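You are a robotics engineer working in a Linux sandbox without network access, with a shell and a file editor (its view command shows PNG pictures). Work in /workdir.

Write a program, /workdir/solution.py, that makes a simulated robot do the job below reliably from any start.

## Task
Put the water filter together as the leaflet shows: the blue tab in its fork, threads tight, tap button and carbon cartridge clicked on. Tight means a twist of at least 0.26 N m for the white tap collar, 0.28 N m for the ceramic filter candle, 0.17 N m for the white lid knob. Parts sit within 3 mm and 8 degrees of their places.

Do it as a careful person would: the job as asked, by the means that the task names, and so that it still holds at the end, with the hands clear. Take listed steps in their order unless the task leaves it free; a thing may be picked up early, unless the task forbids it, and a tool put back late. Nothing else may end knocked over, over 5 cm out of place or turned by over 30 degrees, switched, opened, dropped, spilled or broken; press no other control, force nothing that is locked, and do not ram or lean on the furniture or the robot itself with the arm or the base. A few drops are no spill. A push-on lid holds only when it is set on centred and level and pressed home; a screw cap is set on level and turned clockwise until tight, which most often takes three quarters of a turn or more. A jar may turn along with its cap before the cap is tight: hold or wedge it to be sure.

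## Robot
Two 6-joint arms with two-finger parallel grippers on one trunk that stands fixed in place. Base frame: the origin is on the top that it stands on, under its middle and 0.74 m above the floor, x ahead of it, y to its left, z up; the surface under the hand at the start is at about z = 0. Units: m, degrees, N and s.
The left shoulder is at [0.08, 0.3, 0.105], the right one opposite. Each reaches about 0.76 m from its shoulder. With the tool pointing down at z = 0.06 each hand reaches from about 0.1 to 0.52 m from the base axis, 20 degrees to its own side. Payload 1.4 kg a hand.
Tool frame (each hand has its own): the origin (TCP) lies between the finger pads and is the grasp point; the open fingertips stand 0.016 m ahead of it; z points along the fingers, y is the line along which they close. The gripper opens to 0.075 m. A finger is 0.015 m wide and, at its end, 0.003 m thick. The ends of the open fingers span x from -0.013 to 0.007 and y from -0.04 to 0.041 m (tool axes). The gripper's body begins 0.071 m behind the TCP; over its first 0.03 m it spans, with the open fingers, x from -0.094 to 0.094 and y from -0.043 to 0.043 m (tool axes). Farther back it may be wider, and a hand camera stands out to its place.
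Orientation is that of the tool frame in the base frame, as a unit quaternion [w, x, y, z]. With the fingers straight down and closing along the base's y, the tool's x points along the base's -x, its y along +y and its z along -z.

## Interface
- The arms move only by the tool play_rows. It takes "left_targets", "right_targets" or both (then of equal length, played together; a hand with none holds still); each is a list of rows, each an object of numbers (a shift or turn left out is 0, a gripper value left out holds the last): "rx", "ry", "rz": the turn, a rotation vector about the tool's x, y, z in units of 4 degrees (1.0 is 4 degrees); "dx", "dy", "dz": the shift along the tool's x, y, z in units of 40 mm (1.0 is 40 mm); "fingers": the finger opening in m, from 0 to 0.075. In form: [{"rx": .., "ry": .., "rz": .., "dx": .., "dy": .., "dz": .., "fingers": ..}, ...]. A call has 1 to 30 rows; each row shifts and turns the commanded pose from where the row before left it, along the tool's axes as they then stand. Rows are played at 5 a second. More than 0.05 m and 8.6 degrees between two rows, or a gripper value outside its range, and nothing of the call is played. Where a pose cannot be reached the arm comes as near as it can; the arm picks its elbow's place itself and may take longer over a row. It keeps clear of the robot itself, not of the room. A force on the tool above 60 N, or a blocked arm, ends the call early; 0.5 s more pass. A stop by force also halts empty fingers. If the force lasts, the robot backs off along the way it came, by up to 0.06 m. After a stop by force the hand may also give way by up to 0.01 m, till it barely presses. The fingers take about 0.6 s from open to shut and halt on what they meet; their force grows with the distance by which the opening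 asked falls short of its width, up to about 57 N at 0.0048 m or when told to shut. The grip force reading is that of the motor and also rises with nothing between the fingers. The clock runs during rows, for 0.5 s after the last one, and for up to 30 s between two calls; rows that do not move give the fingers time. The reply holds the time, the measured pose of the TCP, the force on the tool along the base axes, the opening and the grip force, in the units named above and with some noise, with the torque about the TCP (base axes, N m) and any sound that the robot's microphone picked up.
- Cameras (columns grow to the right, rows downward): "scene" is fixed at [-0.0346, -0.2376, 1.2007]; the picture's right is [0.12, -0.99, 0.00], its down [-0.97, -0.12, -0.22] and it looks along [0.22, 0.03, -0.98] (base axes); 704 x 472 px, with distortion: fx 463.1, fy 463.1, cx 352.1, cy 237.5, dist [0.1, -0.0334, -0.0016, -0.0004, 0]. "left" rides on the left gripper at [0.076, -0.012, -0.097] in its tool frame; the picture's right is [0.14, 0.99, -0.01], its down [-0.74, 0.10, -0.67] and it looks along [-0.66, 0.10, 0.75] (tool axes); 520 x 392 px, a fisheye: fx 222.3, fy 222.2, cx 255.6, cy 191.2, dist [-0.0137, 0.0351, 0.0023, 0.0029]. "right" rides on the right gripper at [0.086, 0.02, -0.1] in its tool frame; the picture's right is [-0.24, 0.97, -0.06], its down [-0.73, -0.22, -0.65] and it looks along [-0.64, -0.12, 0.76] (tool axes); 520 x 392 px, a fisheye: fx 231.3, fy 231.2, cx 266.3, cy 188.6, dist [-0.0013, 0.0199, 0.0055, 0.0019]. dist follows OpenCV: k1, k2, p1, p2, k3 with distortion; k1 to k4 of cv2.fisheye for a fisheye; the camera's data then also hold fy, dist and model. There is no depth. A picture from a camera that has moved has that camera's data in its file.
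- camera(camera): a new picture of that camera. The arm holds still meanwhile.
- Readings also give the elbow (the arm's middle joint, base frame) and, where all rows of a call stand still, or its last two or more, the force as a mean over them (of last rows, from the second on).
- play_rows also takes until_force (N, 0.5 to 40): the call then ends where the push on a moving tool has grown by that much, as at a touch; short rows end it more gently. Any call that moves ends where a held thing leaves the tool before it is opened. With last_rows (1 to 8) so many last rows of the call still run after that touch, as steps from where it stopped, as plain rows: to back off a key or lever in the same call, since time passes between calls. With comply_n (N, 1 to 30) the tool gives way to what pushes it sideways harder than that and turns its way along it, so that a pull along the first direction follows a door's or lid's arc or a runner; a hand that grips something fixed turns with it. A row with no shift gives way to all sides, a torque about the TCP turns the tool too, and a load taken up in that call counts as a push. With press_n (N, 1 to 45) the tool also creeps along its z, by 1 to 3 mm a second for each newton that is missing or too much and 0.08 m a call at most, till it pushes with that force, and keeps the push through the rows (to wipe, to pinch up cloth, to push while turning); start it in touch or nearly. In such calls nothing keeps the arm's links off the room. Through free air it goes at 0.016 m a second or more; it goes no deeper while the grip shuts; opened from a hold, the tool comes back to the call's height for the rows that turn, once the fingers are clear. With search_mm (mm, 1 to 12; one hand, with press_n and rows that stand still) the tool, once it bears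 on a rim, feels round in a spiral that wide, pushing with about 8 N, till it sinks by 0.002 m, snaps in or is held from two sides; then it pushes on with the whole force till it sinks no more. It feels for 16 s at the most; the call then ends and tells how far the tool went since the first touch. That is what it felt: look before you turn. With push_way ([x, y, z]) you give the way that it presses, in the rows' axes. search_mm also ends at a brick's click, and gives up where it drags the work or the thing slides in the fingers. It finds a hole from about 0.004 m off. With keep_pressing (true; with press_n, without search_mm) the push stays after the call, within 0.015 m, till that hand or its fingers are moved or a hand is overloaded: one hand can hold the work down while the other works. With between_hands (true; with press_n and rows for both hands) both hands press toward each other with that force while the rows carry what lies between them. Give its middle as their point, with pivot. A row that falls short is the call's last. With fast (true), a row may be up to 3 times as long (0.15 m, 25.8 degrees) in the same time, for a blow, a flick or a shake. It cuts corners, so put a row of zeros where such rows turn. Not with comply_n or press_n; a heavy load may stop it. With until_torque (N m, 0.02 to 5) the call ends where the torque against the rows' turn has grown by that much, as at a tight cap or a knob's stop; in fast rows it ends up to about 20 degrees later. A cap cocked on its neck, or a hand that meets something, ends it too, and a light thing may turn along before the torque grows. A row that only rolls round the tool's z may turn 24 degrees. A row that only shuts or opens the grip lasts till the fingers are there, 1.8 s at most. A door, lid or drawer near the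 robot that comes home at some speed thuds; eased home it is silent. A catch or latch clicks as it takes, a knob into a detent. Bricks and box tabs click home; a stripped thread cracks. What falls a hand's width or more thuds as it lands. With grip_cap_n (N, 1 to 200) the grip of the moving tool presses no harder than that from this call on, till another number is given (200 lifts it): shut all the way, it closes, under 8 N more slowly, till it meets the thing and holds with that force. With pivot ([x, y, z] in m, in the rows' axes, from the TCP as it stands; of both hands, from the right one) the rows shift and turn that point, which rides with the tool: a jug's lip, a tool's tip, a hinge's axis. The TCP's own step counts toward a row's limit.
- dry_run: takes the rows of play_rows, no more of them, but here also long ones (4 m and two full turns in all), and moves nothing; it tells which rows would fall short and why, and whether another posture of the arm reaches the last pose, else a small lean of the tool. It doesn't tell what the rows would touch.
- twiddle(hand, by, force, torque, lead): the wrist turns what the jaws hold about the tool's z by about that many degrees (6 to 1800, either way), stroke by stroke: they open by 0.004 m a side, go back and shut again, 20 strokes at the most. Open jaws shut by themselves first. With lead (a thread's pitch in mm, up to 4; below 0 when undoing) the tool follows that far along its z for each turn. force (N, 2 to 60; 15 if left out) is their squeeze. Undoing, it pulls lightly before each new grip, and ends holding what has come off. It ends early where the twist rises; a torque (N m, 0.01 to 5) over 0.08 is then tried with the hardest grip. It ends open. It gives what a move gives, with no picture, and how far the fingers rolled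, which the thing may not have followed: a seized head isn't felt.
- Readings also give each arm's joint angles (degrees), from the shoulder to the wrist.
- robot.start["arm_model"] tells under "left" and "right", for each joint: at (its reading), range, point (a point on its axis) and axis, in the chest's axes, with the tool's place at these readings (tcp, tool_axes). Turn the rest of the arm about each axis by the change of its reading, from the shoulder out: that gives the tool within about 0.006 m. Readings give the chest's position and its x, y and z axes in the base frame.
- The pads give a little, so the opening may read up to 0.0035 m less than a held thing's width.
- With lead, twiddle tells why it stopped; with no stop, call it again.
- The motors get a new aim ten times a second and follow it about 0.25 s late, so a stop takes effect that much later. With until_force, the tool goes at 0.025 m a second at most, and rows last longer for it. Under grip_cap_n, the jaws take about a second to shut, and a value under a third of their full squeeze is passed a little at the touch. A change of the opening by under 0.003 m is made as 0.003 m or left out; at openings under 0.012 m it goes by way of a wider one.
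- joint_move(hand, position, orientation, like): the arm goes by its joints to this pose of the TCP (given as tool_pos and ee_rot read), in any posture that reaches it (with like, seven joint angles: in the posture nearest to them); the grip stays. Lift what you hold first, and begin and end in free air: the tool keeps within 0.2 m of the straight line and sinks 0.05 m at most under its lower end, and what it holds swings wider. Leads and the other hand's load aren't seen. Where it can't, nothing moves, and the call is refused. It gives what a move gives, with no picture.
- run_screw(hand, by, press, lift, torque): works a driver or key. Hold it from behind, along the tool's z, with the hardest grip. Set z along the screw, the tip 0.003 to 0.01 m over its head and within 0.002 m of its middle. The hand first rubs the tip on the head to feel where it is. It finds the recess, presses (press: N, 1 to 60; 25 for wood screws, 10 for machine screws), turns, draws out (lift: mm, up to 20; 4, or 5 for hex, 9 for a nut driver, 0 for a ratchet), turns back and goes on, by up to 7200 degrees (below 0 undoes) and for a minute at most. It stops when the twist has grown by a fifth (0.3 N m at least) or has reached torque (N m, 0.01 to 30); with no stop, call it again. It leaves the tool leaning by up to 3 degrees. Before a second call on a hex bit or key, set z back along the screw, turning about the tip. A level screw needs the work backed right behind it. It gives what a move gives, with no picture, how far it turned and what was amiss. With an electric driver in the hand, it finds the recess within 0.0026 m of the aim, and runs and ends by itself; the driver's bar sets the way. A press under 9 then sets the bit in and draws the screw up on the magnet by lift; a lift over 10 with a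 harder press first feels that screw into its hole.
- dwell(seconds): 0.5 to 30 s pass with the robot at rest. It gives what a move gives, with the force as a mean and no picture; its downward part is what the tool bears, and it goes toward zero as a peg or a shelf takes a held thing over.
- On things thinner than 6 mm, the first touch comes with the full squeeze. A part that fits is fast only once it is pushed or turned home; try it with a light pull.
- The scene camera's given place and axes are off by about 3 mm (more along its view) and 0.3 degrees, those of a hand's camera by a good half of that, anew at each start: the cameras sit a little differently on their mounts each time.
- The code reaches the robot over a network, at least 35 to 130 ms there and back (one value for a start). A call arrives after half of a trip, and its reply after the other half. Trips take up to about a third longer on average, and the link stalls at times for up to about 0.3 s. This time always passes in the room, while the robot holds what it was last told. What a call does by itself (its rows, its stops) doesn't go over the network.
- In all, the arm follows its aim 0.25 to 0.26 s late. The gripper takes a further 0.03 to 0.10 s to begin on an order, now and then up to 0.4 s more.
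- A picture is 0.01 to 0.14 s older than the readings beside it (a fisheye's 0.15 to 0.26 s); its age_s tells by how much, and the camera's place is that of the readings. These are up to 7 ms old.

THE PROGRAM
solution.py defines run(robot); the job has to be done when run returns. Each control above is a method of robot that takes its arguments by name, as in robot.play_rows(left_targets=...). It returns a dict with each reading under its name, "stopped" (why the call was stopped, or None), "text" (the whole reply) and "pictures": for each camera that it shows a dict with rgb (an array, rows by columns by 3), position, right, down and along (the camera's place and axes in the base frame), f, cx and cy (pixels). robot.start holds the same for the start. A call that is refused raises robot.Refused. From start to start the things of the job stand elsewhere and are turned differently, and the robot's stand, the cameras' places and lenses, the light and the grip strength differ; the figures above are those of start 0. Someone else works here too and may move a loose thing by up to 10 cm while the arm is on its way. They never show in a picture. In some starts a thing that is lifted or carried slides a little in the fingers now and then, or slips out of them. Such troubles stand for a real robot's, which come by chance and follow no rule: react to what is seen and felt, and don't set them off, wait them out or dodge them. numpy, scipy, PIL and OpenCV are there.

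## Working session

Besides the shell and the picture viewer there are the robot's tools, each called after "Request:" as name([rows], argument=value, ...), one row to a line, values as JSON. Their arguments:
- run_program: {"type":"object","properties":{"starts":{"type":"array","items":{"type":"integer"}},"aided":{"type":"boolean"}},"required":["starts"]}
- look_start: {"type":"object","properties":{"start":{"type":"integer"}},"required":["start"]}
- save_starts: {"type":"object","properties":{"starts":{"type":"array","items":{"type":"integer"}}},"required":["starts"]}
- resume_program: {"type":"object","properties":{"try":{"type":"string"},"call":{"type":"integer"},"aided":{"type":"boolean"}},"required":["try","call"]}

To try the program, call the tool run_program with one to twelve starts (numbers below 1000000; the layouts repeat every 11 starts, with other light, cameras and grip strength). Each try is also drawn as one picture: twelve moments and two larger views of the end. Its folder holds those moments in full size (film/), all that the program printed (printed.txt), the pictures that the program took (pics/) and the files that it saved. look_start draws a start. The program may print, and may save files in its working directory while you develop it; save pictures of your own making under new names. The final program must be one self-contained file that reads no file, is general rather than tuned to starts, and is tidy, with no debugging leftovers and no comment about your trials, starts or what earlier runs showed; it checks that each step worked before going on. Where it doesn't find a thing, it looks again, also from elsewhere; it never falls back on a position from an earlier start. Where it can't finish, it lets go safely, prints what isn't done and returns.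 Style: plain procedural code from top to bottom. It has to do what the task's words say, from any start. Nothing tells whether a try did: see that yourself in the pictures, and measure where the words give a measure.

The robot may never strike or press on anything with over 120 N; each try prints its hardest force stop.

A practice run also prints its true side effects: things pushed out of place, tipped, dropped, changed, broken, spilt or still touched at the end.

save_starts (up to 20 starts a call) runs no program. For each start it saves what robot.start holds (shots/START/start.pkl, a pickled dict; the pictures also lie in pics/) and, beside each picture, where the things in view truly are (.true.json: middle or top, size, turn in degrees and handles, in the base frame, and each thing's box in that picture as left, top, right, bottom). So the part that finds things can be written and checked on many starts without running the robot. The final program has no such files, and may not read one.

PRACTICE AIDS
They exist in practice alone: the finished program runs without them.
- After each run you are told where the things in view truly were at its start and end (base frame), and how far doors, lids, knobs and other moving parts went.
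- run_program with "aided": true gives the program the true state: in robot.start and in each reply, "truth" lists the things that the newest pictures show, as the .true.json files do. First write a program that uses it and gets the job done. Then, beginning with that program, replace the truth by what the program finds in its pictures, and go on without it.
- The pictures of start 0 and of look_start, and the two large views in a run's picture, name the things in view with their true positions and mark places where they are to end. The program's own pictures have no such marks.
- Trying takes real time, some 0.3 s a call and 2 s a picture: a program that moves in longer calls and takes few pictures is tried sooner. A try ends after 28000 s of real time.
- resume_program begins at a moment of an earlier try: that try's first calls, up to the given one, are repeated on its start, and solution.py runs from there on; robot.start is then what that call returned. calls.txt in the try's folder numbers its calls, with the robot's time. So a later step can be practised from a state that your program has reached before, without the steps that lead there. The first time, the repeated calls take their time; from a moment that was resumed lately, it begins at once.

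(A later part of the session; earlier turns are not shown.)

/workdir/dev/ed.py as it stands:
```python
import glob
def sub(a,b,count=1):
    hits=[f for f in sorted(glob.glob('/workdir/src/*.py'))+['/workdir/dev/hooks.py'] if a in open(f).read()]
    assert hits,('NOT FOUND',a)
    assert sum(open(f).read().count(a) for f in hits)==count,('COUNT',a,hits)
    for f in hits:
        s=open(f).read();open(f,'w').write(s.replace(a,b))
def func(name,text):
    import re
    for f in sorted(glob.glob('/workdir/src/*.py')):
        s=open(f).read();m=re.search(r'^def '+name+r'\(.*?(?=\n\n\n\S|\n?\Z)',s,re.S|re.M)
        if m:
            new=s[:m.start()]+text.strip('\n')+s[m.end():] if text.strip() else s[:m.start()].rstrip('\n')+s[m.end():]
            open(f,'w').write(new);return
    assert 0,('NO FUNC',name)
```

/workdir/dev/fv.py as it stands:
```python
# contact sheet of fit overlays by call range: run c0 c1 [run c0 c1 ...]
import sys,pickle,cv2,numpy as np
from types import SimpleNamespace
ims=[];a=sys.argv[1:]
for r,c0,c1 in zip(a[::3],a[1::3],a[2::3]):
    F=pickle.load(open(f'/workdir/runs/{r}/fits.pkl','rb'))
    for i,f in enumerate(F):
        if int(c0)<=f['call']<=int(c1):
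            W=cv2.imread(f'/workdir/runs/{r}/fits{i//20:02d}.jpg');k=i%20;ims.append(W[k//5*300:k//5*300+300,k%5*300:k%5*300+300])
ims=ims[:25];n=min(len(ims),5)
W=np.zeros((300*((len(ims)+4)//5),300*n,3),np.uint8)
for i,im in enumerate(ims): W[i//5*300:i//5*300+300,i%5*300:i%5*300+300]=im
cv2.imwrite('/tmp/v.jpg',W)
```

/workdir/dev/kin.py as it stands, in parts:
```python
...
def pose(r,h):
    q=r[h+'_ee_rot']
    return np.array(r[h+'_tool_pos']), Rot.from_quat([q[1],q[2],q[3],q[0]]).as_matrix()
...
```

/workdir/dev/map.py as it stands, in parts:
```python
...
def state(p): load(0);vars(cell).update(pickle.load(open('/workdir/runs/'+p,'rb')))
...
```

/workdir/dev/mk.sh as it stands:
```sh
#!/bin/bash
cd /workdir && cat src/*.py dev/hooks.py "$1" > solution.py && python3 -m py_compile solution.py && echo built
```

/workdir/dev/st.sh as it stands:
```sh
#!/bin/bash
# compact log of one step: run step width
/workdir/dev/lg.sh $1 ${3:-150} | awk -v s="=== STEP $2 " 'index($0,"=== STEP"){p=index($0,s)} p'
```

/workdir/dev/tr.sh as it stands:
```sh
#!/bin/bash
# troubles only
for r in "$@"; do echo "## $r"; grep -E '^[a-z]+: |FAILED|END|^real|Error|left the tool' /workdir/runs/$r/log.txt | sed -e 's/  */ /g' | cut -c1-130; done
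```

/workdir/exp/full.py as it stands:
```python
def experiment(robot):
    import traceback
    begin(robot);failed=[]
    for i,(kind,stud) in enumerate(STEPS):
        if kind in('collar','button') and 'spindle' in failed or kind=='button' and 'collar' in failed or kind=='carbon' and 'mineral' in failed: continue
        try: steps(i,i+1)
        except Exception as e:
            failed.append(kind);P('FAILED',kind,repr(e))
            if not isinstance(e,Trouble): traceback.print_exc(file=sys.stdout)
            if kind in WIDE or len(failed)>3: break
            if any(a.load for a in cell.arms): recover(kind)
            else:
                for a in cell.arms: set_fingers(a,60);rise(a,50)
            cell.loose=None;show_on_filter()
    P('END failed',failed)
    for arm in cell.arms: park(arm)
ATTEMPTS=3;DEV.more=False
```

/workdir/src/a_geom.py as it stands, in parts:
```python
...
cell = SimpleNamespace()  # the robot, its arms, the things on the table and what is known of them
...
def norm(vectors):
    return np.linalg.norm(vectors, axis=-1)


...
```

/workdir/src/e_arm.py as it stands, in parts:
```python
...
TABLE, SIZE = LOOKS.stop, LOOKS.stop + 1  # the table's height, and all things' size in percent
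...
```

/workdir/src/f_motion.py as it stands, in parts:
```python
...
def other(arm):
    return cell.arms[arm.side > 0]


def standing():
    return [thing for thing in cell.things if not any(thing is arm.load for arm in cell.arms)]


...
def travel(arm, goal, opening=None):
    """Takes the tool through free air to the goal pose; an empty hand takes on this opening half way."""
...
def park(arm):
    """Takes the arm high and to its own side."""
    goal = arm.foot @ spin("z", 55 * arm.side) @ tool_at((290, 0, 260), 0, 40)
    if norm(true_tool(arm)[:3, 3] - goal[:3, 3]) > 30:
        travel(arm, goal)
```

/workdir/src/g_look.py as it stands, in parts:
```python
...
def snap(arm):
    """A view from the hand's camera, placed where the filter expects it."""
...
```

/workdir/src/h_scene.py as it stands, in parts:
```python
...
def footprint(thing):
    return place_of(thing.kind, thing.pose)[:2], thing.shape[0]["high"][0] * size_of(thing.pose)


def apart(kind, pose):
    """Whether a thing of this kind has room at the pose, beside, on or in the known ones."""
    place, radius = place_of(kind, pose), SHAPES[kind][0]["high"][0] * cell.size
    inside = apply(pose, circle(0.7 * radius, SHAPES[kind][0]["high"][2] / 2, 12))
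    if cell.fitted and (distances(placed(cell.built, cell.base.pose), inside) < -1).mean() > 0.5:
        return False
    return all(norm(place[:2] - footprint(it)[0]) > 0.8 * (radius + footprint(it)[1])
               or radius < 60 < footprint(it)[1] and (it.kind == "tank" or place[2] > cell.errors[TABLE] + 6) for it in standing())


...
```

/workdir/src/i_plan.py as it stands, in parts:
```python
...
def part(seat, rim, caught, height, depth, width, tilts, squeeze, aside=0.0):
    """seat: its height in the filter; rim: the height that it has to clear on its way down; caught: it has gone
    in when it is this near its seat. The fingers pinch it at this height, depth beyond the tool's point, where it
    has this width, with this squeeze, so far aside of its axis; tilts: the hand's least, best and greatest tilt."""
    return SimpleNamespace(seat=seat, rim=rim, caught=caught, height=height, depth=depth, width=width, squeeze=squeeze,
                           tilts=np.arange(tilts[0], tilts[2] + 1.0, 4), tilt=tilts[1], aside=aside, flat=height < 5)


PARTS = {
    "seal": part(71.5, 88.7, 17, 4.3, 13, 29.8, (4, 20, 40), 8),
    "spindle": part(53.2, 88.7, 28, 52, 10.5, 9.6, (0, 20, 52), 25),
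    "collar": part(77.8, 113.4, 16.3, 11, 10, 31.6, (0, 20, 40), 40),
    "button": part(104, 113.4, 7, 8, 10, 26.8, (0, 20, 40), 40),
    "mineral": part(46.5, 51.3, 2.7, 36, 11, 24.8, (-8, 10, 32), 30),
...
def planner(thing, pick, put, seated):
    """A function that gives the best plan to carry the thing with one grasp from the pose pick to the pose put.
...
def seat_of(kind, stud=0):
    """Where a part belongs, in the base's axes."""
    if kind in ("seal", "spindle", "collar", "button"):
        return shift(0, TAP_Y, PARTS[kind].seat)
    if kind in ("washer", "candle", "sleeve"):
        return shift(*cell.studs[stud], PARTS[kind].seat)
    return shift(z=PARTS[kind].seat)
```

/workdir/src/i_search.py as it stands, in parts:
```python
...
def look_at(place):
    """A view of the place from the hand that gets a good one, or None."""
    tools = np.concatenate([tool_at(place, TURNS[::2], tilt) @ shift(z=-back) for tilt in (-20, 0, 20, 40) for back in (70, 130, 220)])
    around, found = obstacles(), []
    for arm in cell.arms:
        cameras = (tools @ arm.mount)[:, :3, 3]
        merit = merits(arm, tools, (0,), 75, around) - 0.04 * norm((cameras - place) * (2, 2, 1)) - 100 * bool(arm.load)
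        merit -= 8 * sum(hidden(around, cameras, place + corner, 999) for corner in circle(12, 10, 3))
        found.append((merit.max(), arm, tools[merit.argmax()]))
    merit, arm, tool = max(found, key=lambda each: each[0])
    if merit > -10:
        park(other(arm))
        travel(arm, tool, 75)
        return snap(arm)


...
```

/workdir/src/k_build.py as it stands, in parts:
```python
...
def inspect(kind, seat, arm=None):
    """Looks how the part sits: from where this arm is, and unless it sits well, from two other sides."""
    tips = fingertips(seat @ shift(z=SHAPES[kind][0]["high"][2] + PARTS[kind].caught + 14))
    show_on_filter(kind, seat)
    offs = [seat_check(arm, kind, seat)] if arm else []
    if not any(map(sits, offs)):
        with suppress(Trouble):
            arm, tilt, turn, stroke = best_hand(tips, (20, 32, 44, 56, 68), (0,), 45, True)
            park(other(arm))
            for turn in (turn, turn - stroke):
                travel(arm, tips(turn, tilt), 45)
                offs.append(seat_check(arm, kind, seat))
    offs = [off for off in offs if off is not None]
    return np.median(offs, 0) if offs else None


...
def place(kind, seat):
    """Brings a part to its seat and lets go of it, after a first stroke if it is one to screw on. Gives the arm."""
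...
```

View /tmp/v.jpg

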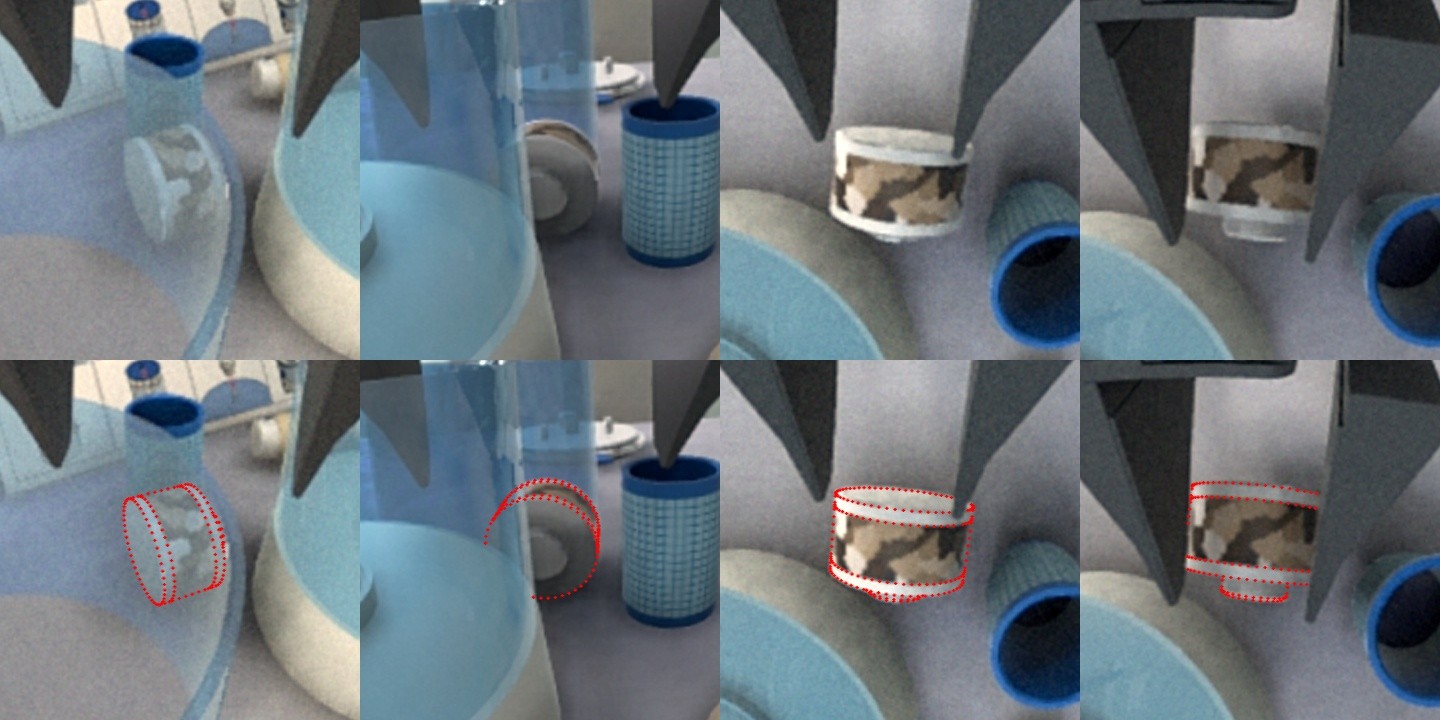

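```bash
cd /workdir && cat dev/map.py | head -20; cat dev/mc.py; cat > /tmp/t.py <<'EOF'
exec(open('/workdir/dev/map.py').read())
for r in ('056_start0','056_start1','057_start2','057_start3','057_start4','063_start8','062_start6','050_start5','050_start7'):
    g=sorted(glob.glob(f'/workdir/runs/{r}/s[0-4].pkl'))
    if not g: continue
    state(r+'/'+os.path.basename(g[-1]))
    t=[t for t in cell.things if t.kind=='mineral'][0];out=[]
    for spec in (part(46.5, 51.3, 2.7, 36, 11, 24.8, (-8, 10, 32), 30),part(46.5, 51.3, 2.7, 24, 9, 54.6, (-8, 10, 32), 30),part(46.5, 51.3, 2.7, 20, 7, 54.6, (-8, 10, 32), 30)):
        PARTS['mineral']=spec;p=planner(t,t.pose,cell.base.pose@seat_of('mineral'),True)(t.pose)
        out.append(p and (p.arm.name,p.tilt.item(),round(p.merit)))
    print(r,round(cell.size,2),out)
EOF
python3 /tmp/t.py
```

```text
exec(open('/workdir/dev/diag.py').read().split("\nif __name__")[0])
def state(p): load(0);vars(cell).update(pickle.load(open('/workdir/runs/'+p,'rb')))
def draw():
    im=np.full(MAP.shape[:2]+(3,),255,np.uint8);im[~cell.bare]=(220,220,220)
    im[cell.clutter[0]['map']==0]=(0,160,255);im[cell.clutter[1]['map']==0]=(0,0,200)
    im[distances(STAND,MAP+10*UP)<=0]=(90,90,90)
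    for t in cell.things: im[np.min([distances(placed(t.shape,t.pose),MAP+(cell.errors[TABLE]+z)*UP) for z in(3,10,50)],0)<=1]=(255,120,0)
    im=np.ascontiguousarray(im[::-1,::-1])
    for t in cell.things:
        u=(t.pose[:2,3]-MAP[0,0,:2])/PITCH;cv2.putText(im,t.kind[:4],(im.shape[1]-int(u[1])-12,im.shape[0]-int(u[0])),0,0.4,(0,0,0),1)
    return im
# Monte Carlo: a part in a given rest at random places; can it be fetched?
exec(open('/workdir/dev/diag.py').read().split("\nif __name__")[0])
def pose_at(t,angle,rng,touch):
    others=obstacles(t)
    while True:
        place=np.array([rng.uniform(100,520),rng.uniform(-450,450),cell.errors[TABLE]]);turn=rng.uniform(0,360)
        def gap(p): return distances([dict(b,guarded=False) for b in others],apply(resting(t.kind,p,turn,angle),skin(t.shape))).min()
        if gap(place)<8 or not cell.bare[tuple(((place[:2]-MAP[0,0,:2])/PITCH).astype(int))]: continue
        if not touch: return resting(t.kind,place,turn,angle)
        d=np.array([-np.sin(np.radians(turn)),np.cos(np.radians(turn)),0])
        for k in range(50):
            place=place+2*d
            if gap(place)<2.5: return resting(t.kind,place,turn,angle)
if __name__=='__main__':
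  touch=int(sys.argv[1]);N=int(sys.argv[2])
  for spec in sys.argv[3:]:
    kind,angle=spec.split(':');out=[];t0=time.time()
    for i in range(N):
        rng=np.random.default_rng(i);at(i%11,kind);same=[t for t in cell.things if t.kind==kind];t=same[0]
        t.pose=pose_at(t,float(angle),rng,touch);xy=footprint(t)[0]
        for x in same[1:]: cell.things.remove(x)
        o=''
        try:
            for _ in range(6):
                it,p,stop=next_carry(kind,cell.base.pose@seat_of(kind,0))
                if not p:
                    d=best_drag(t)
                    if not d: raise Trouble()
                    o+=f'D{180-lean(d[1]):.0f}>';t.pose=shift(*d[2]*0.8)@(resting(kind,place_of(kind,t.pose),0,0) if PARTS[kind].flat else t.pose);continue
                o+=(it.kind[:3]+'.' if it is not t else '')+tag(p)
                if stop is None: break
                o+=f'>{lean(stop):.0f}>';it.pose=stop if abs(lean(stop)-104)>1 else resting(kind,place_of(kind,stop),bearing(stop[:3,2]),90);it.stopovers+=1
            else: raise Trouble()
        except Trouble:
            G={'clut':cell.clutter,'stand':STAND,**{x.kind:placed(x.shape,x.pose) for x in cell.things if x is not t}}
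            o+=f'FAIL{i}'+str(xy.round().astype(int).tolist()).replace(' ','')+min(G,key=lambda k:distances(G[k],apply(t.pose,skin(t.shape)),200.).min())
        out.append(o)
    print(spec,f'{time.time()-t0:.0f}s',len(out),' '.join(o for o in out if angle=='180' or 'D' in o or 'FAIL' in o),flush=True)
056_start0 0.99 [None, ('right', 32.0, 27), ('right', 32.0, 27)]
056_start1 0.99 [('right', 8.0, 34), ('right', 16.0, 33), ('right', 16.0, 31)]
057_start2 0.89 [('left', 12.0, 33), ('left', 8.0, 31), ('left', 8.0, 25)]
057_start4 0.96 [('left', 8.0, 32), ('left', 32.0, 29), ('left', 32.0, 24)]
063_start8 0.89 [('left', 16.0, 34), ('left', 24.0, 32), ('left', 8.0, 29)]
```

```bash
cd /workdir && python3 - <<'EOF'
exec(open('/workdir/dev/ed.py').read())
sub('part(46.5, 51.3, 2.7, 36, 11, 24.8, (-8, 10, 32), 30)','part(46.5, 51.3, 2.7, 24, 9, 54.6, (-8, 10, 32), 40)')
sub('''    if merit > -10:
        park(other(arm))
        travel(arm, tool, 75)
        return snap(arm)
''','''    with suppress(Trouble):
        if merit > -10:
            park(other(arm))
            travel(arm, tool, 75)
            return snap(arm)
''')
sub('''    return all(norm(place[:2] - footprint(it)[0]) > 0.8 * (radius + footprint(it)[1])
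               or radius < 60 < footprint(it)[1] and (it.kind == "tank" or place[2] > cell.errors[TABLE] + 6) for it in standing())
''','''    return all(norm(place[:2] - footprint(it)[0]) > (0.4 if {kind, it.kind} <= {"seal", "washer"} else 0.8) * (radius + footprint(it)[1])
               or radius < 60 < footprint(it)[1] and (it.kind == "tank" or place[2] > cell.errors[TABLE] + 6) for it in standing())
''')
EOF
cp -r src old/v10; dev/mk.sh exp/full.py
```

```text
built
```

Request:
run_program(starts=[16,18,20,21], aided=true)

```text
start 16: the program ran to its end; ended at 2097 s after 1110 calls; force stops 0; side effects: none; picture: runs/064_start16/film.png
truly, at the start (base frame, m): filter base middle [0.354, 0.237, 0.049], turned -97.0 degrees; red tap seal middle [0.479, -0.211, -0.006], turned -123.0 degrees; tap spindle middle [0.309, -0.053, 0.019], turned 138.0 degrees; mineral stone cartridge middle [0.149, 0.233, 0.01], turned -113.0 degrees; candle deck middle [0.622, 0.634, 0.012], turned -89.0 degrees; black rubber washer middle [0.265, 0.102, -0.006], turned -126.0 degrees; blue mesh sleeve middle [0.175, 0.336, 0.023], turned 33.0 degrees; black rubber washer middle [0.06, 0.1, -0.006], turned -149.0 degrees; blue mesh sleeve middle [0.338, -0.107, 0.023], turned -107.0 degrees; black rubber washer middle [0.163, 0.151, -0.006], turned 130.0 degrees; blue mesh sleeve middle [0.267, 0.481, 0.023], turned 176.0 degrees; clear upper tank middle [0.559, 0.359, 0.043], turned -90.0 degrees; blue filter lid middle [0.469, -0.062, 0.013], turned 23.0 degrees; white tap collar middle [0.106, 0.527, 0.001], turned -155.0 degrees; blue tap button middle [0.269, 0.558, 0.0], turned -17.0 degrees; black carbon cartridge middle [0.402, 0.625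, 0.005], turned -156.0 degrees
truly, at the end (base frame, m): filter base middle [0.347, 0.255, 0.049], turned -113.0 degrees; candle deck middle [0.367, 0.243, 0.112], turned -114.0 degrees; blue mesh sleeve middle [0.332, 0.249, 0.14], turned -31.0 degrees; blue mesh sleeve middle [0.395, 0.221, 0.14], turned -51.0 degrees; clear upper tank middle [0.371, 0.254, 0.155], turned -93.0 degrees; blue filter lid middle [0.372, 0.255, 0.221], turned 42.0 degrees; white tap collar middle [0.27, 0.296, 0.071], turned -77.0 degrees; blue tap button middle [0.27, 0.296, 0.093], turned -96.0 degrees; white lid knob middle [0.372, 0.255, 0.244], turned 74.0 degrees; white switch module middle [0.241, -0.385, 0.011], turned -80.0 degrees; red switch module middle [0.353, -0.446, 0.011], turned -85.0 degrees; white switch module middle [0.306, -0.401, 0.011], turned -134.0 degrees; spindle block middle [0.327, 0.419, 0.001], turned -121.0 degrees; narrow cover plate middle [0.352, -0.677, 0.009], turned -97.0 degrees; white switch module middle [0.251, -0.326, 0.011], turned -58.0 degrees; plate rest middle [0.394, -0.682, -0.002], turned -97.0 degrees

start 18: the program ran to its end; ended at 2153 s after 1075 calls; force stops 0; side effects: none; picture: runs/064_start18/film.png
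truly, at the start (base frame, m): filter base middle [0.366, 0.205, 0.061], turned -110.0 degrees; red tap seal middle [0.138, 0.043, 0.0], turned -23.0 degrees; tap spindle middle [0.492, 0.26, 0.028], turned 59.0 degrees; mineral stone cartridge middle [0.135, 0.426, 0.017], turned -68.0 degrees; candle deck middle [0.456, -0.036, 0.02], turned -99.0 degrees; black rubber washer middle [0.228, 0.446, 0.0], turned 98.0 degrees; blue mesh sleeve middle [0.394, 0.592, 0.032], turned 59.0 degrees; black rubber washer middle [0.457, -0.215, 0.0], turned 81.0 degrees; blue mesh sleeve middle [0.267, -0.164, 0.032], turned -127.0 degrees; black rubber washer middle [0.336, 0.021, 0.0], turned -161.0 degrees; blue mesh sleeve middle [0.189, -0.253, 0.032], turned -16.0 degrees; clear upper tank middle [0.491, 0.39, 0.055], turned -95.0 degrees; blue filter lid middle [0.689, 0.572, 0.021], turned -67.0 degrees; white tap collar middle [0.308, 0.3, 0.008], turned -58.0 degrees; blue tap button middle [0.167, 0.339, 0.007], turned 124.0 degrees; black carbon cartridge middle [0.259, 0.62, 0.012], turned -8.0 degrees
truly, at the end (base frame, m): filter base middle [0.363, 0.222, 0.061], turned -125.0 degrees; mineral stone cartridge middle [0.135, 0.426, 0.017], turned -68.0 degrees; candle deck middle [0.381, 0.205, 0.13], turned -125.0 degrees; blue mesh sleeve middle [0.394, 0.592, 0.032], turned 59.0 degrees; blue mesh sleeve middle [0.406, 0.175, 0.161], turned -72.0 degrees; clear upper tank middle [0.389, 0.215, 0.177], turned -121.0 degrees; blue filter lid middle [0.389, 0.216, 0.25], turned -106.0 degrees; white tap collar middle [0.289, 0.283, 0.084], turned 137.0 degrees; blue tap button middle [0.289, 0.282, 0.109], turned 30.0 degrees; black carbon cartridge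 middle [0.259, 0.62, 0.012], turned -8.0 degrees; ceramic filter candle middle [0.344, 0.219, 0.178], turned 61.0 degrees; white lid knob middle [0.389, 0.216, 0.275], turned 67.0 degrees; white switch module middle [0.266, -0.436, 0.015], turned -107.0 degrees; spindle block middle [0.297, 0.426, 0.008], turned -150.0 degrees; white switch module middle [0.231, -0.375, 0.015], turned -38.0 degrees; red switch module middle [0.357, -0.43, 0.015], turned -54.0 degrees

start 20: the program ran to its end; ended at 1445 s after 766 calls; force stops 1, the hardest at 85 N; side effects: panel narrow was pushed out of place; filter candle0 is still touched; picture: runs/064_start20/film.png
truly, at the start (base frame, m): filter base middle [0.312, 0.231, 0.054], turned -95.0 degrees; red tap seal middle [0.505, 0.275, -0.005], turned 63.0 degrees; tap spindle middle [0.514, 0.3, 0.021], turned -86.0 degrees; mineral stone cartridge middle [0.254, 0.499, 0.011], turned 105.0 degrees; candle deck middle [0.44, -0.009, 0.014], turned -83.0 degrees; black rubber washer middle [0.133, 0.077, -0.005], turned 144.0 degrees; blue mesh sleeve middle [0.001, 0.432, 0.026], turned 17.0 degrees; black rubber washer middle [0.089, -0.144, -0.005], turned -133.0 degrees; blue mesh sleeve middle [0.267, -0.111, 0.026], turned 35.0 degrees; black rubber washer middle [0.154, -0.041, -0.005], turned 17.0 degrees; blue mesh sleeve middle [0.575, -0.154, 0.026], turned -46.0 degrees; clear upper tank middle [0.413, 0.429, 0.048], turned -100.0 degrees; blue filter lid middle [0.515, 0.69, 0.015], turned -47.0 degrees; white tap collar middle [0.18, 0.519, 0.002], turned 179.0 degrees; blue tap button middle [0.263, 0.378, 0.001], turned -179.0 degrees; black carbon cartridge middle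 [0.158, 0.627, 0.006], turned -75.0 degrees
truly, at the end (base frame, m): filter base middle [0.312, 0.229, 0.054], turned -97.0 degrees; mineral stone cartridge middle [0.336, 0.234, 0.056], turned 48.0 degrees; candle deck middle [0.472, -0.481, 0.033], turned 61.0 degrees; black rubber washer middle [0.509, -0.491, 0.034], turned -47.0 degrees; blue mesh sleeve middle [0.001, 0.432, 0.026], turned 17.0 degrees; black rubber washer middle [0.445, -0.528, 0.037], turned 118.0 degrees; blue mesh sleeve middle [0.267, -0.111, 0.026], turned 35.0 degrees; black rubber washer middle [0.444, -0.454, 0.031], turned -145.0 degrees; blue mesh sleeve middle [0.575, -0.154, 0.026], turned -46.0 degrees; clear upper tank middle [0.413, 0.429, 0.048], turned -100.0 degrees; blue filter lid middle [0.515, 0.69, 0.015], turned -47.0 degrees; white tap collar middle [0.218, 0.247, 0.078], turned -28.0 degrees; blue tap button middle [0.218, 0.247, 0.102], turned 157.0 degrees; black carbon cartridge middle [0.336, 0.234, 0.081], turned -153.0 degrees; ceramic filter candle middle [-0.009, -0.56, 0.246], turned 23.0 degrees; ceramic filter candle middle [0.423, 0.003, 0.01], turned -91.0 degrees
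Trouble('there is no room to set the candle down')

start 21: the program ran to its end; ended at 2327 s after 1230 calls; force stops 0; side effects: none; picture: runs/064_start21/film.png
truly, at the start (base frame, m): filter base middle [0.336, 0.236, 0.058], turned -80.0 degrees; red tap seal middle [0.481, 0.26, -0.001], turned -37.0 degrees; tap spindle middle [0.328, -0.095, 0.025], turned 177.0 degrees; mineral stone cartridge middle [0.345, 0.61, 0.016], turned 162.0 degrees; candle deck middle [0.482, 0.0, 0.018], turned -86.0 degrees; black rubber washer middle [0.043, 0.608, -0.001], turned 9.0 degrees; blue mesh sleeve middle [0.146, 0.378, 0.029], turned -166.0 degrees; black rubber washer middle [0.145, -0.049, -0.001], turned -22.0 degrees; blue mesh sleeve middle [0.154, 0.009, 0.029], turned -14.0 degrees; black rubber washer middle [0.263, 0.123, -0.001], turned -101.0 degrees; blue mesh sleeve middle [0.143, 0.485, 0.029], turned 6.0 degrees; clear upper tank middle [0.445, 0.497, 0.052], turned -75.0 degrees; blue filter lid middle [0.607, 0.69, 0.019], turned -10.0 degrees; white tap collar middle [0.278, 0.482, 0.006], turned 30.0 degrees; blue tap button middle [0.229, 0.779, 0.005], turned 9.0 degrees; black carbon cartridge middle [0.483, 0.358, 0.011], turned 175.0 degrees
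truly, at the end (base frame, m): filter base middle [0.36, 0.287, 0.058], turned -67.0 degrees; mineral stone cartridge middle [0.18, 0.091, 0.016], turned 23.0 degrees; candle deck middle [0.385, 0.292, 0.125], turned -67.0 degrees; clear upper tank middle [0.381, 0.302, 0.17], turned -111.0 degrees; blue filter lid middle [0.382, 0.302, 0.241], turned -47.0 degrees; white tap collar middle [0.271, 0.257, 0.081], turned -89.0 degrees; blue tap button middle [0.272, 0.257, 0.104], turned -46.0 degrees; white lid knob middle [-0.016, 0.551, 0.01], turned 90.0 degrees; spindle block middle [0.211, 0.486, 0.017], turned 90.0 degrees; white switch module middle [0.209, -0.345, 0.013], turned -139.0 degrees
Lost('the knob slipped out of the fingers')
```

```bash
cd /workdir; dev/tr.sh 064_start16 064_start18 064_start20 064_start21
```

```text
## 064_start16
mineral: the mineral does not go into its place
candle: the fingers missed the candle
[1109|2093] END failed []
real 4557 cpu 259 {'play_rows': [400, 1328, 1073], 'camera': [254, 180, 0], 'dry_run': [24, 17, 0], 'play_rows+press': [197, 1842,
## 064_start18
mineral: no mineral is to be seen
mineral: the fingers missed the mineral
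mineral: the fingers missed the mineral
[334|713] FAILED mineral Trouble('the mineral could not be fitted')
washer: the washer does not show in the fingers
sleeve: no sleeve is to be seen
sleeve: the sleeve is not where it was seen
sleeve: the sleeve is not where it was seen
[887|1799] FAILED sleeve Trouble('the sleeve could not be fitted')
[1074|2149] END failed ['mineral', 'sleeve']
real 4823 cpu 321 {'play_rows': [447, 1488, 1292], 'camera': [238, 152, 0], 'dry_run': [19, 15, 0], 'play_rows+press': [225, 2201,
## 064_start20
candle: the left arm does not reach there
candle: the fingers missed the candle
candle: the fingers missed the candle
[654|1162] FAILED candle Trouble('the candle could not be fitted')
candle: the left arm was stopped on its way
candle: no free way for the left arm
candle: the left arm was stopped on its way
[717|1345] FAILED candle Trouble('the candle could not be fitted')
candle: the filter's base is not where it was seen
candle: the right arm was stopped on its way
candle: there is no room to set the candle down
[760|1435] FAILED candle Trouble('the candle could not be fitted')
real 2043 cpu 248 {'play_rows': [300, 688, 780], 'camera': [172, 119, 0], 'dry_run': [13, 6, 0], 'play_rows+press': [125, 384, 211
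## 064_start21
seal: no seal is to be seen
seal: the seal did not sit well
mineral: the mineral does not go into its place
mineral: the mineral does not go into its place
mineral: the mineral does not go into its place
[601|1089] FAILED mineral Trouble('the mineral could not be fitted')
washer: the washer is not where it was seen
washer: the washer did not sit well
knob: no free way for the left arm
knob: no free way for the left arm
knob: no free way for the left arm
[1226|2318] FAILED knob Trouble('the knob could not be fitted')
[1230|2325] >> heard: thud, thud | stopped in row 3 (left hand): the held thing left the tool; the commanded pose is now the measu
real 4057 cpu 299 {'play_rows': [391, 1035, 1054], 'camera': [286, 206, 0], 'dry_run': [26, 18, 0], 'play_rows+press': [145, 1053,
```

View /workdir/runs/064_start16/film.png

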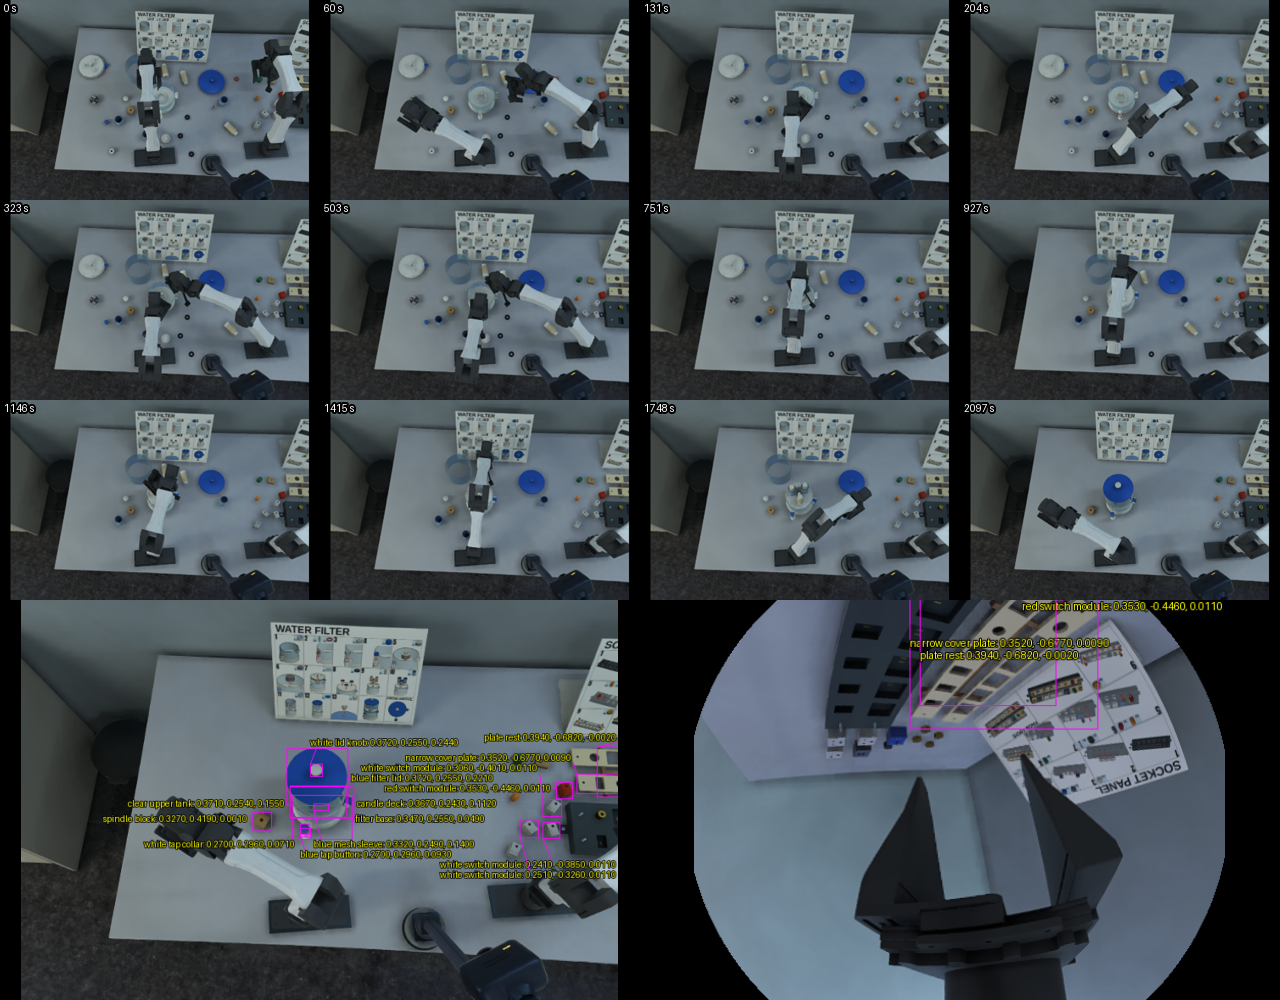

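```bash
cd /workdir && cat dev/lg.sh; dev/st.sh 064_start21 4 130 | head -40; dev/st.sh 064_start16 4 130 | grep -v check_hold | sed -n '1,16p;40,70p'; dev/st.sh 064_start20 4 130 | grep -v check_hold
```

```text
#!/bin/bash
# compact log
grep -v -e check_hold -e KEPT -e '^  File' -e '^    ' /workdir/runs/$1/log.txt | sed -e 's/  */ /g' -e 's/\[ /[/g' -e 's/off_seat \([lr]\)[a-z]* \[[^]]*\] ->/off/' -e 's/lower [a-z]* \[[^]]*\]/lower/' -e 's/felt_side.*->/side/' -e 's/array//g' | cut -c1-${2:-170}
[328|630] === STEP 4 ('mineral', 0)
[328|630] next_carry mineral [356.6 244.5 42.9] -> (mineral[344. 605. -1.] plan(left w0 t8 50>70 sFalse m34) None)
[330|635] examine view mineral[344. 606. -1.] [343.7 606.2 -0.8] 5 -> fit(0.71 v0.0 l0)
[333|638] barred left [343.7 606.7 30.9] -> False
[333|638] go_above mineral[343. 606. -1.] plan(left w0 t8 50>70 sFalse m34) -> True
[338|646] grip left mineral 0 -> None F[-0.5 -0.5 -0.2] T[-0.03, 0.0, 0.03] o50.2 z32.3
[341|652] off [-2.1 0.2 17.1 -0.1 0.2 0.1]
[343|654] off [-0.5 2.5 12.9 0.4 -0. -0.1]
[345|657] off [1. -0.8 10.4 -0. -0.4 -0. ]
[347|660] off [-0.3 0.8 9.3 0.1 0.6 0. ]
[350|666] lower -> 4.9 F[0.3 -0.3 4.4] T[0.03, 0.0, 0.01] o50.2 z80.4
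[350|666] side [0. 0.2]
[351|666] off [-0.9 0. 5. 0.1 -0.4 0.1]
[354|672] lower -> 5.3 F[1.4 -0.4 1. ] T[0.05, 0.03, 0.02] o50.2 z80.9
[354|672] side [-0.3 0.1]
[355|672] off [-0.7 0.2 5.2 0. -0.4 -0.1]
[358|679] lower -> 4.7 F[1.4 -0.2 0.3] T[0.01, -0.05, -0.03] o50.2 z80.2
[358|679] side [0.2 -0.2]
[359|679] off [-0.6 0.3 5. 0.1 -0.4 -0.1]
[362|686] lower -> 4.8 F[2.3 -0.6 0.8] T[0.0, 0.0, 0.01] o50.2 z80.3
[362|686] side [-0.4 -0.2]
[363|686] off [-0.5 0.3 5. 0.1 -0.3 0.1]
[366|692] lower -> 4.4 F[1.1 -0.4 0.1] T[0.03, 0.03, 0.04] o50.2 z79.8
[366|692] side [-0.4 -0.1]
[367|692] off [-1.1 0.1 5.1 -0.1 -0.7 0.1]
[370|699] lower -> 5.0 F[1.4 -0.4 0.8] T[-0.03, 0.03, 0.01] o50.2 z80.4
[370|699] side [-0.1 -0.1]
[371|699] off [-1.1 -0. 5.2 -0. -0.6 0.1]
[374|706] lower -> 5.0 F[1. -0.2 0.5] T[0.04, -0.01, -0.01] o50.2 z80.4
[374|706] side [-0.1 0.2]
[375|706] off [-0.7 0. 5.1 -0. -0.5 0.2]
[378|712] lower -> 4.7 F[1. -0.2 0.7] T[0.02, 0.01, 0.03] o50.2 z80.2
[378|712] side [-0.3 -0.1]
[379|712] off [-1.1 -0.1 5.4 0.2 -0.7 0.3]
[382|720] lower -> 4.9 F[2.2 -0.4 4.3] T[-0.01, 0.04, 0.04] o50.2 z80.3
[382|720] side [-0.4 0.1]
[383|720] off [0.2 -0.1 5.2 0.1 -0.8 0.4]
[386|726] lower -> 4.8 F[2. -0.3 5.2] T[-0.03, 0.05, 0.01] o50.2 z80.2
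[386|726] side [-0.2 -0. ]
[387|726] off [0.7 -0.3 5.1 -0. -0.8 0.3]
[309|568] === STEP 4 ('mineral', 0)
[309|568] next_carry mineral [378.1 238.4 36. ] -> (mineral[151. 223. -5.] plan(left w0 t8 0>90 sFalse m31) None)
[311|571] examine view mineral[148. 228. -5.] [148.5 228.2 -4.8] 5 -> fit(0.72 v0.0 l0)
[314|575] barred left [148.9 228.3 25.4] -> False
[314|575] go_above mineral[149. 228. -5.] plan(left w0 t8 0>90 sFalse m31) -> True
[319|582] grip left mineral 0 -> None F[0.1 -0.1 0.2] T[-0.04, -0.02, 0.03] o46.9 z25.8
[322|587] off [0.5 0.7 22.5 -0.3 -0.6 0. ]
[324|589] off [-2.9 -1.1 13.7 0.3 -0. 0.3]
[326|592] off [0.4 1.3 8.1 0. 0.1 -0.4]
[328|594] off [0. -1.2 9.2 -0. 0.3 0.2]
[331|601] lower -> 4.3 F[1.8 -0.3 4.6] T[0.02, -0.01, -0.01] o46.9 z70.9
[331|601] side [-0.1 0.2]
[332|601] off [0.8 -0. 4.9 0.3 -0.7 0.2]
[335|607] lower -> 4.2 F[-0.5 -0.3 3.5] T[-0.01, -0.04, 0.07] o46.9 z70.8
[335|607] side [0.1 -0. ]
[336|607] off [-0.9 0.3 4.9 0.1 -0.6 -0.2]
[368|659] off [-4.5 -0.6 7.8 0. -0.4 -0.1]
[371|665] lower -> 4.6 F[1.9 -0.2 5.1] T[0.0, 0.04, 0.0] o46.9 z71.1
[371|665] side [-0.3 -0.1]
[372|665] off [-0.1 -0.5 5. 0.4 -0.7 -0.1]
[375|672] lower -> 3.9 F[1.2 -0.3 5.6] T[0.01, -0.07, -0.01] o46.9 z70.4
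[375|672] side [0.2 -0.1]
[376|672] off [0.7 0.2 4.6 0.2 -0.1 -0.2]
[379|678] lower -> 4.4 F[0.6 -0.7 4.9] T[0.03, 0.03, -0.02] o46.9 z70.8
[379|678] side [-0.2 0.2]
[380|678] off [-0.3 1.1 5. -0.2 -0.3 -0.1]
[383|684] lower -> 3.9 F[0.2 0.1 5.3] T[-0.03, 0.01, 0.03] o46.9 z70.3
[383|684] side [-0.1 -0. ]
[384|684] off [-0.4 -0.7 4.6 0.3 -1.1 -0.3]
[387|691] lower -> 4.5 F[0.8 -0.3 4.5] T[0.03, 0.0, 0.04] o46.9 z70.9
[387|691] side [0. 0.1]
[388|691] off [0.7 0.1 5.1 0.1 0.2 -0.2]
[391|697] lower -> 4.6 F[1.6 -1.1 4.4] T[0.0, 0.05, 0.01] o46.9 z71.0
[391|697] side [-0.4 -0.2]
[392|697] off [0. 1.4 5. -0.1 -0.9 -0.1]
mineral: the mineral does not go into its place
[399|712] survey (base mineral) -> (view) missing []
[403|725] lower -> 5.7 F[-0.4 0.5 4.5] T[-0.07, 0.01, -0.01] o46.9 z26.3
[406|728] set_down left [260. -20. -5.5] -60.0 -> None
[406|728] next_carry mineral [377.6 235.7 35.4] -> (mineral[261. -15. -5.] plan(left w0 t12 -60>120 sFalse m33) None)
[409|733] examine view mineral[261. -15. -5.] [261.5 -14.9 -5.5] 5 -> fit(0.68 v0.0 l0)
[410|733] barred left [261.8 -15.5 25. ] -> False
[410|733] go_above mineral[261. -15. -5.] plan(left w0 t12 -60>120 sFalse m33) -> True
[415|742] grip left mineral 0 -> None F[-0.2 0. -0.1] T[0.0, 0.04, 0.0] o46.9 z25.7
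[418|748] off [-1.1 0.5 21.5 -0.6 -0.7 0. ]
[420|751] off [-0.7 -0.5 13.7 0.7 -0.1 -0.2]
[422|753] off [2.2 -0.4 8.6 -0.5 -0.1 -0. ]
[431|753] === STEP 4 ('mineral', 0)
[431|753] next_carry mineral [334.5 232.5 39.5] -> (mineral[250. 492. -5.] plan(left w0 t8 50>90 sFalse m34) None)
[433|757] examine view mineral[252. 496. -5.] [251.9 496.4 -5.3] 5 -> fit(0.70 v0.1 l0)
[436|761] barred left [252.2 496.5 27. ] -> False
[436|761] go_above mineral[252. 496. -5.] plan(left w0 t8 50>90 sFalse m34) -> True
[439|766] grip left mineral 0 -> None F[-0.6 -0.6 0.1] T[0.02, -0.05, -0.02] o51.8 z26.8
[442|772] off [0.2 -0.9 22.1 0.1 -0.8 0.1]
[444|774] off [-0.9 -0. 11.2 0.3 -0.1 -0.1]
[446|777] off [0.1 0.4 7.3 0. -0.2 0.2]
[448|781] lower -> 3.4 F[-0.3 -0.4 3.2] T[0.04, -0.02, 0.03] o51.8 z74.4
[448|781] side [0.2 0.2]
[449|781] off [0.8 0.2 3.6 0.1 -0.7 0.2]
[452|788] lower -> 3.3 F[1.9 -0.1 3.1] T[-0.02, 0.05, 0.01] o51.8 z74.4
[452|788] side [-0.6 -0.1]
[453|788] off [0.4 -0.6 3.5 0. -0.6 0. ]
[456|794] lower -> 4.4 F[0.9 -0.5 2.5] T[0.0, 0.03, 0.01] o51.8 z75.5
[456|794] side [-0.1 -0.1]
[457|794] off [0.1 -0.4 4.7 0.1 -0.9 0.2]
[461|802] lower -> 1.7 F[1.2 -0.5 2.2] T[-0.04, -0.04, -0.03] o51.8 z72.7
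[461|802] IN by readings [0.2 0.4 1.7 -0.1 -0.8 0.2]
[464|804] seat_check left mineral [0. 0. 46.5] -> [-0.5 -0.2 1.5 1.3 -0.4 -0. ]
[464|804] base est [334.7 233.2 -5.1] -94.9 size 0.963 true [311. 230. 54.] tilt 0 yaw -95.0 [-0.008, 0.117] [(([335., 236., 58.])
```

```bash
cd /workdir && for f in runs/05[0-9]*/ runs/06*/; do r=$(basename $f); n=$(dev/st.sh $r 4 2>/dev/null | grep -c lower); [ "$n" != 0 ] && echo -n "$r:$n "; done; echo; dev/st.sh 064_start21 4 130 | grep " off " | awk '{printf "%s,%s,%s ", $3,$4,$5}'; python3 dev/fv.py 064_start21 351 359; python3 -c "
import cv2;a=cv2.imread('/tmp/v.jpg');print(a.shape);cv2.imwrite('/tmp/v.jpg',cv2.resize(a[:300,:600],None,fx=2,fy=2))"
```

```text
056_start0:2 056_start1:1 056_start2:1 056_start4:1 057_start0:2 057_start2:1 057_start3:1 057_start4:1 063_start1:1 063_start3:1 064_start16:18 064_start20:4 064_start21:51 
[-2.1,0.2,17.1 [-0.5,2.5,12.9 [1.,-0.8,10.4 [-0.3,0.8,9.3 [-0.9,0.,5. [-0.7,0.2,5.2 [-0.6,0.3,5. [-0.5,0.3,5. [-1.1,0.1,5.1 [-1.1,-0.,5.2 [-0.7,0.,5.1 [-1.1,-0.1,5.4 [0.2,-0.1,5.2 [0.7,-0.3,5.1 [1.1,0.1,5.2 [0.1,1.,5. [-0.6,-1.4,5. [-0.1,-1.1,4.9 [0.1,1.,5. [0.1,1.4,5.1 [-1.7,0.1,18. [-0.4,-0.3,11.7 [-0.5,0.3,4.1 [0.3,0.7,3. [0.1,0.8,3.6 [-0.3,-0.4,4.6 [-3.7,-0.8,7.7 [-0.2,-0.5,4.4 [0.2,-1.1,4.5 [0.1,1.,4.2 [1.4,-0.,4.5 [-4.1,-1.4,7.6 [-0.4,-0.6,4.4 [0.3,0.7,3.7 [-0.4,-1.,4.5 [0.9,0.7,4.3 [-0.8,-0.4,4.5 [1.3,-0.1,4.3 [-0.2,1.5,20.1 [0.1,-2.4,11.4 [-1.8,1.2,8.7 [-1.6,-0.5,9.7 [0.4,-0.,4.3 [-0.3,0.4,4.5 [-0.7,0.1,4.3 [1.1,0.3,4.6 [0.7,-1.,4.5 [0.6,-0.4,4.7 [0.5,0.9,5. [-0.2,1.1,4.7 [-0.1,-1.1,4.7 [-0.2,0.9,5. [-0.8,-1.,4.9 [-0.7,0.8,4.8 [0.9,-0.7,4.7 [-1.,0.5,4.5 [-0.7,4.4,7.9 [0.4,-1.1,4.9 (600, 1500, 3)
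```

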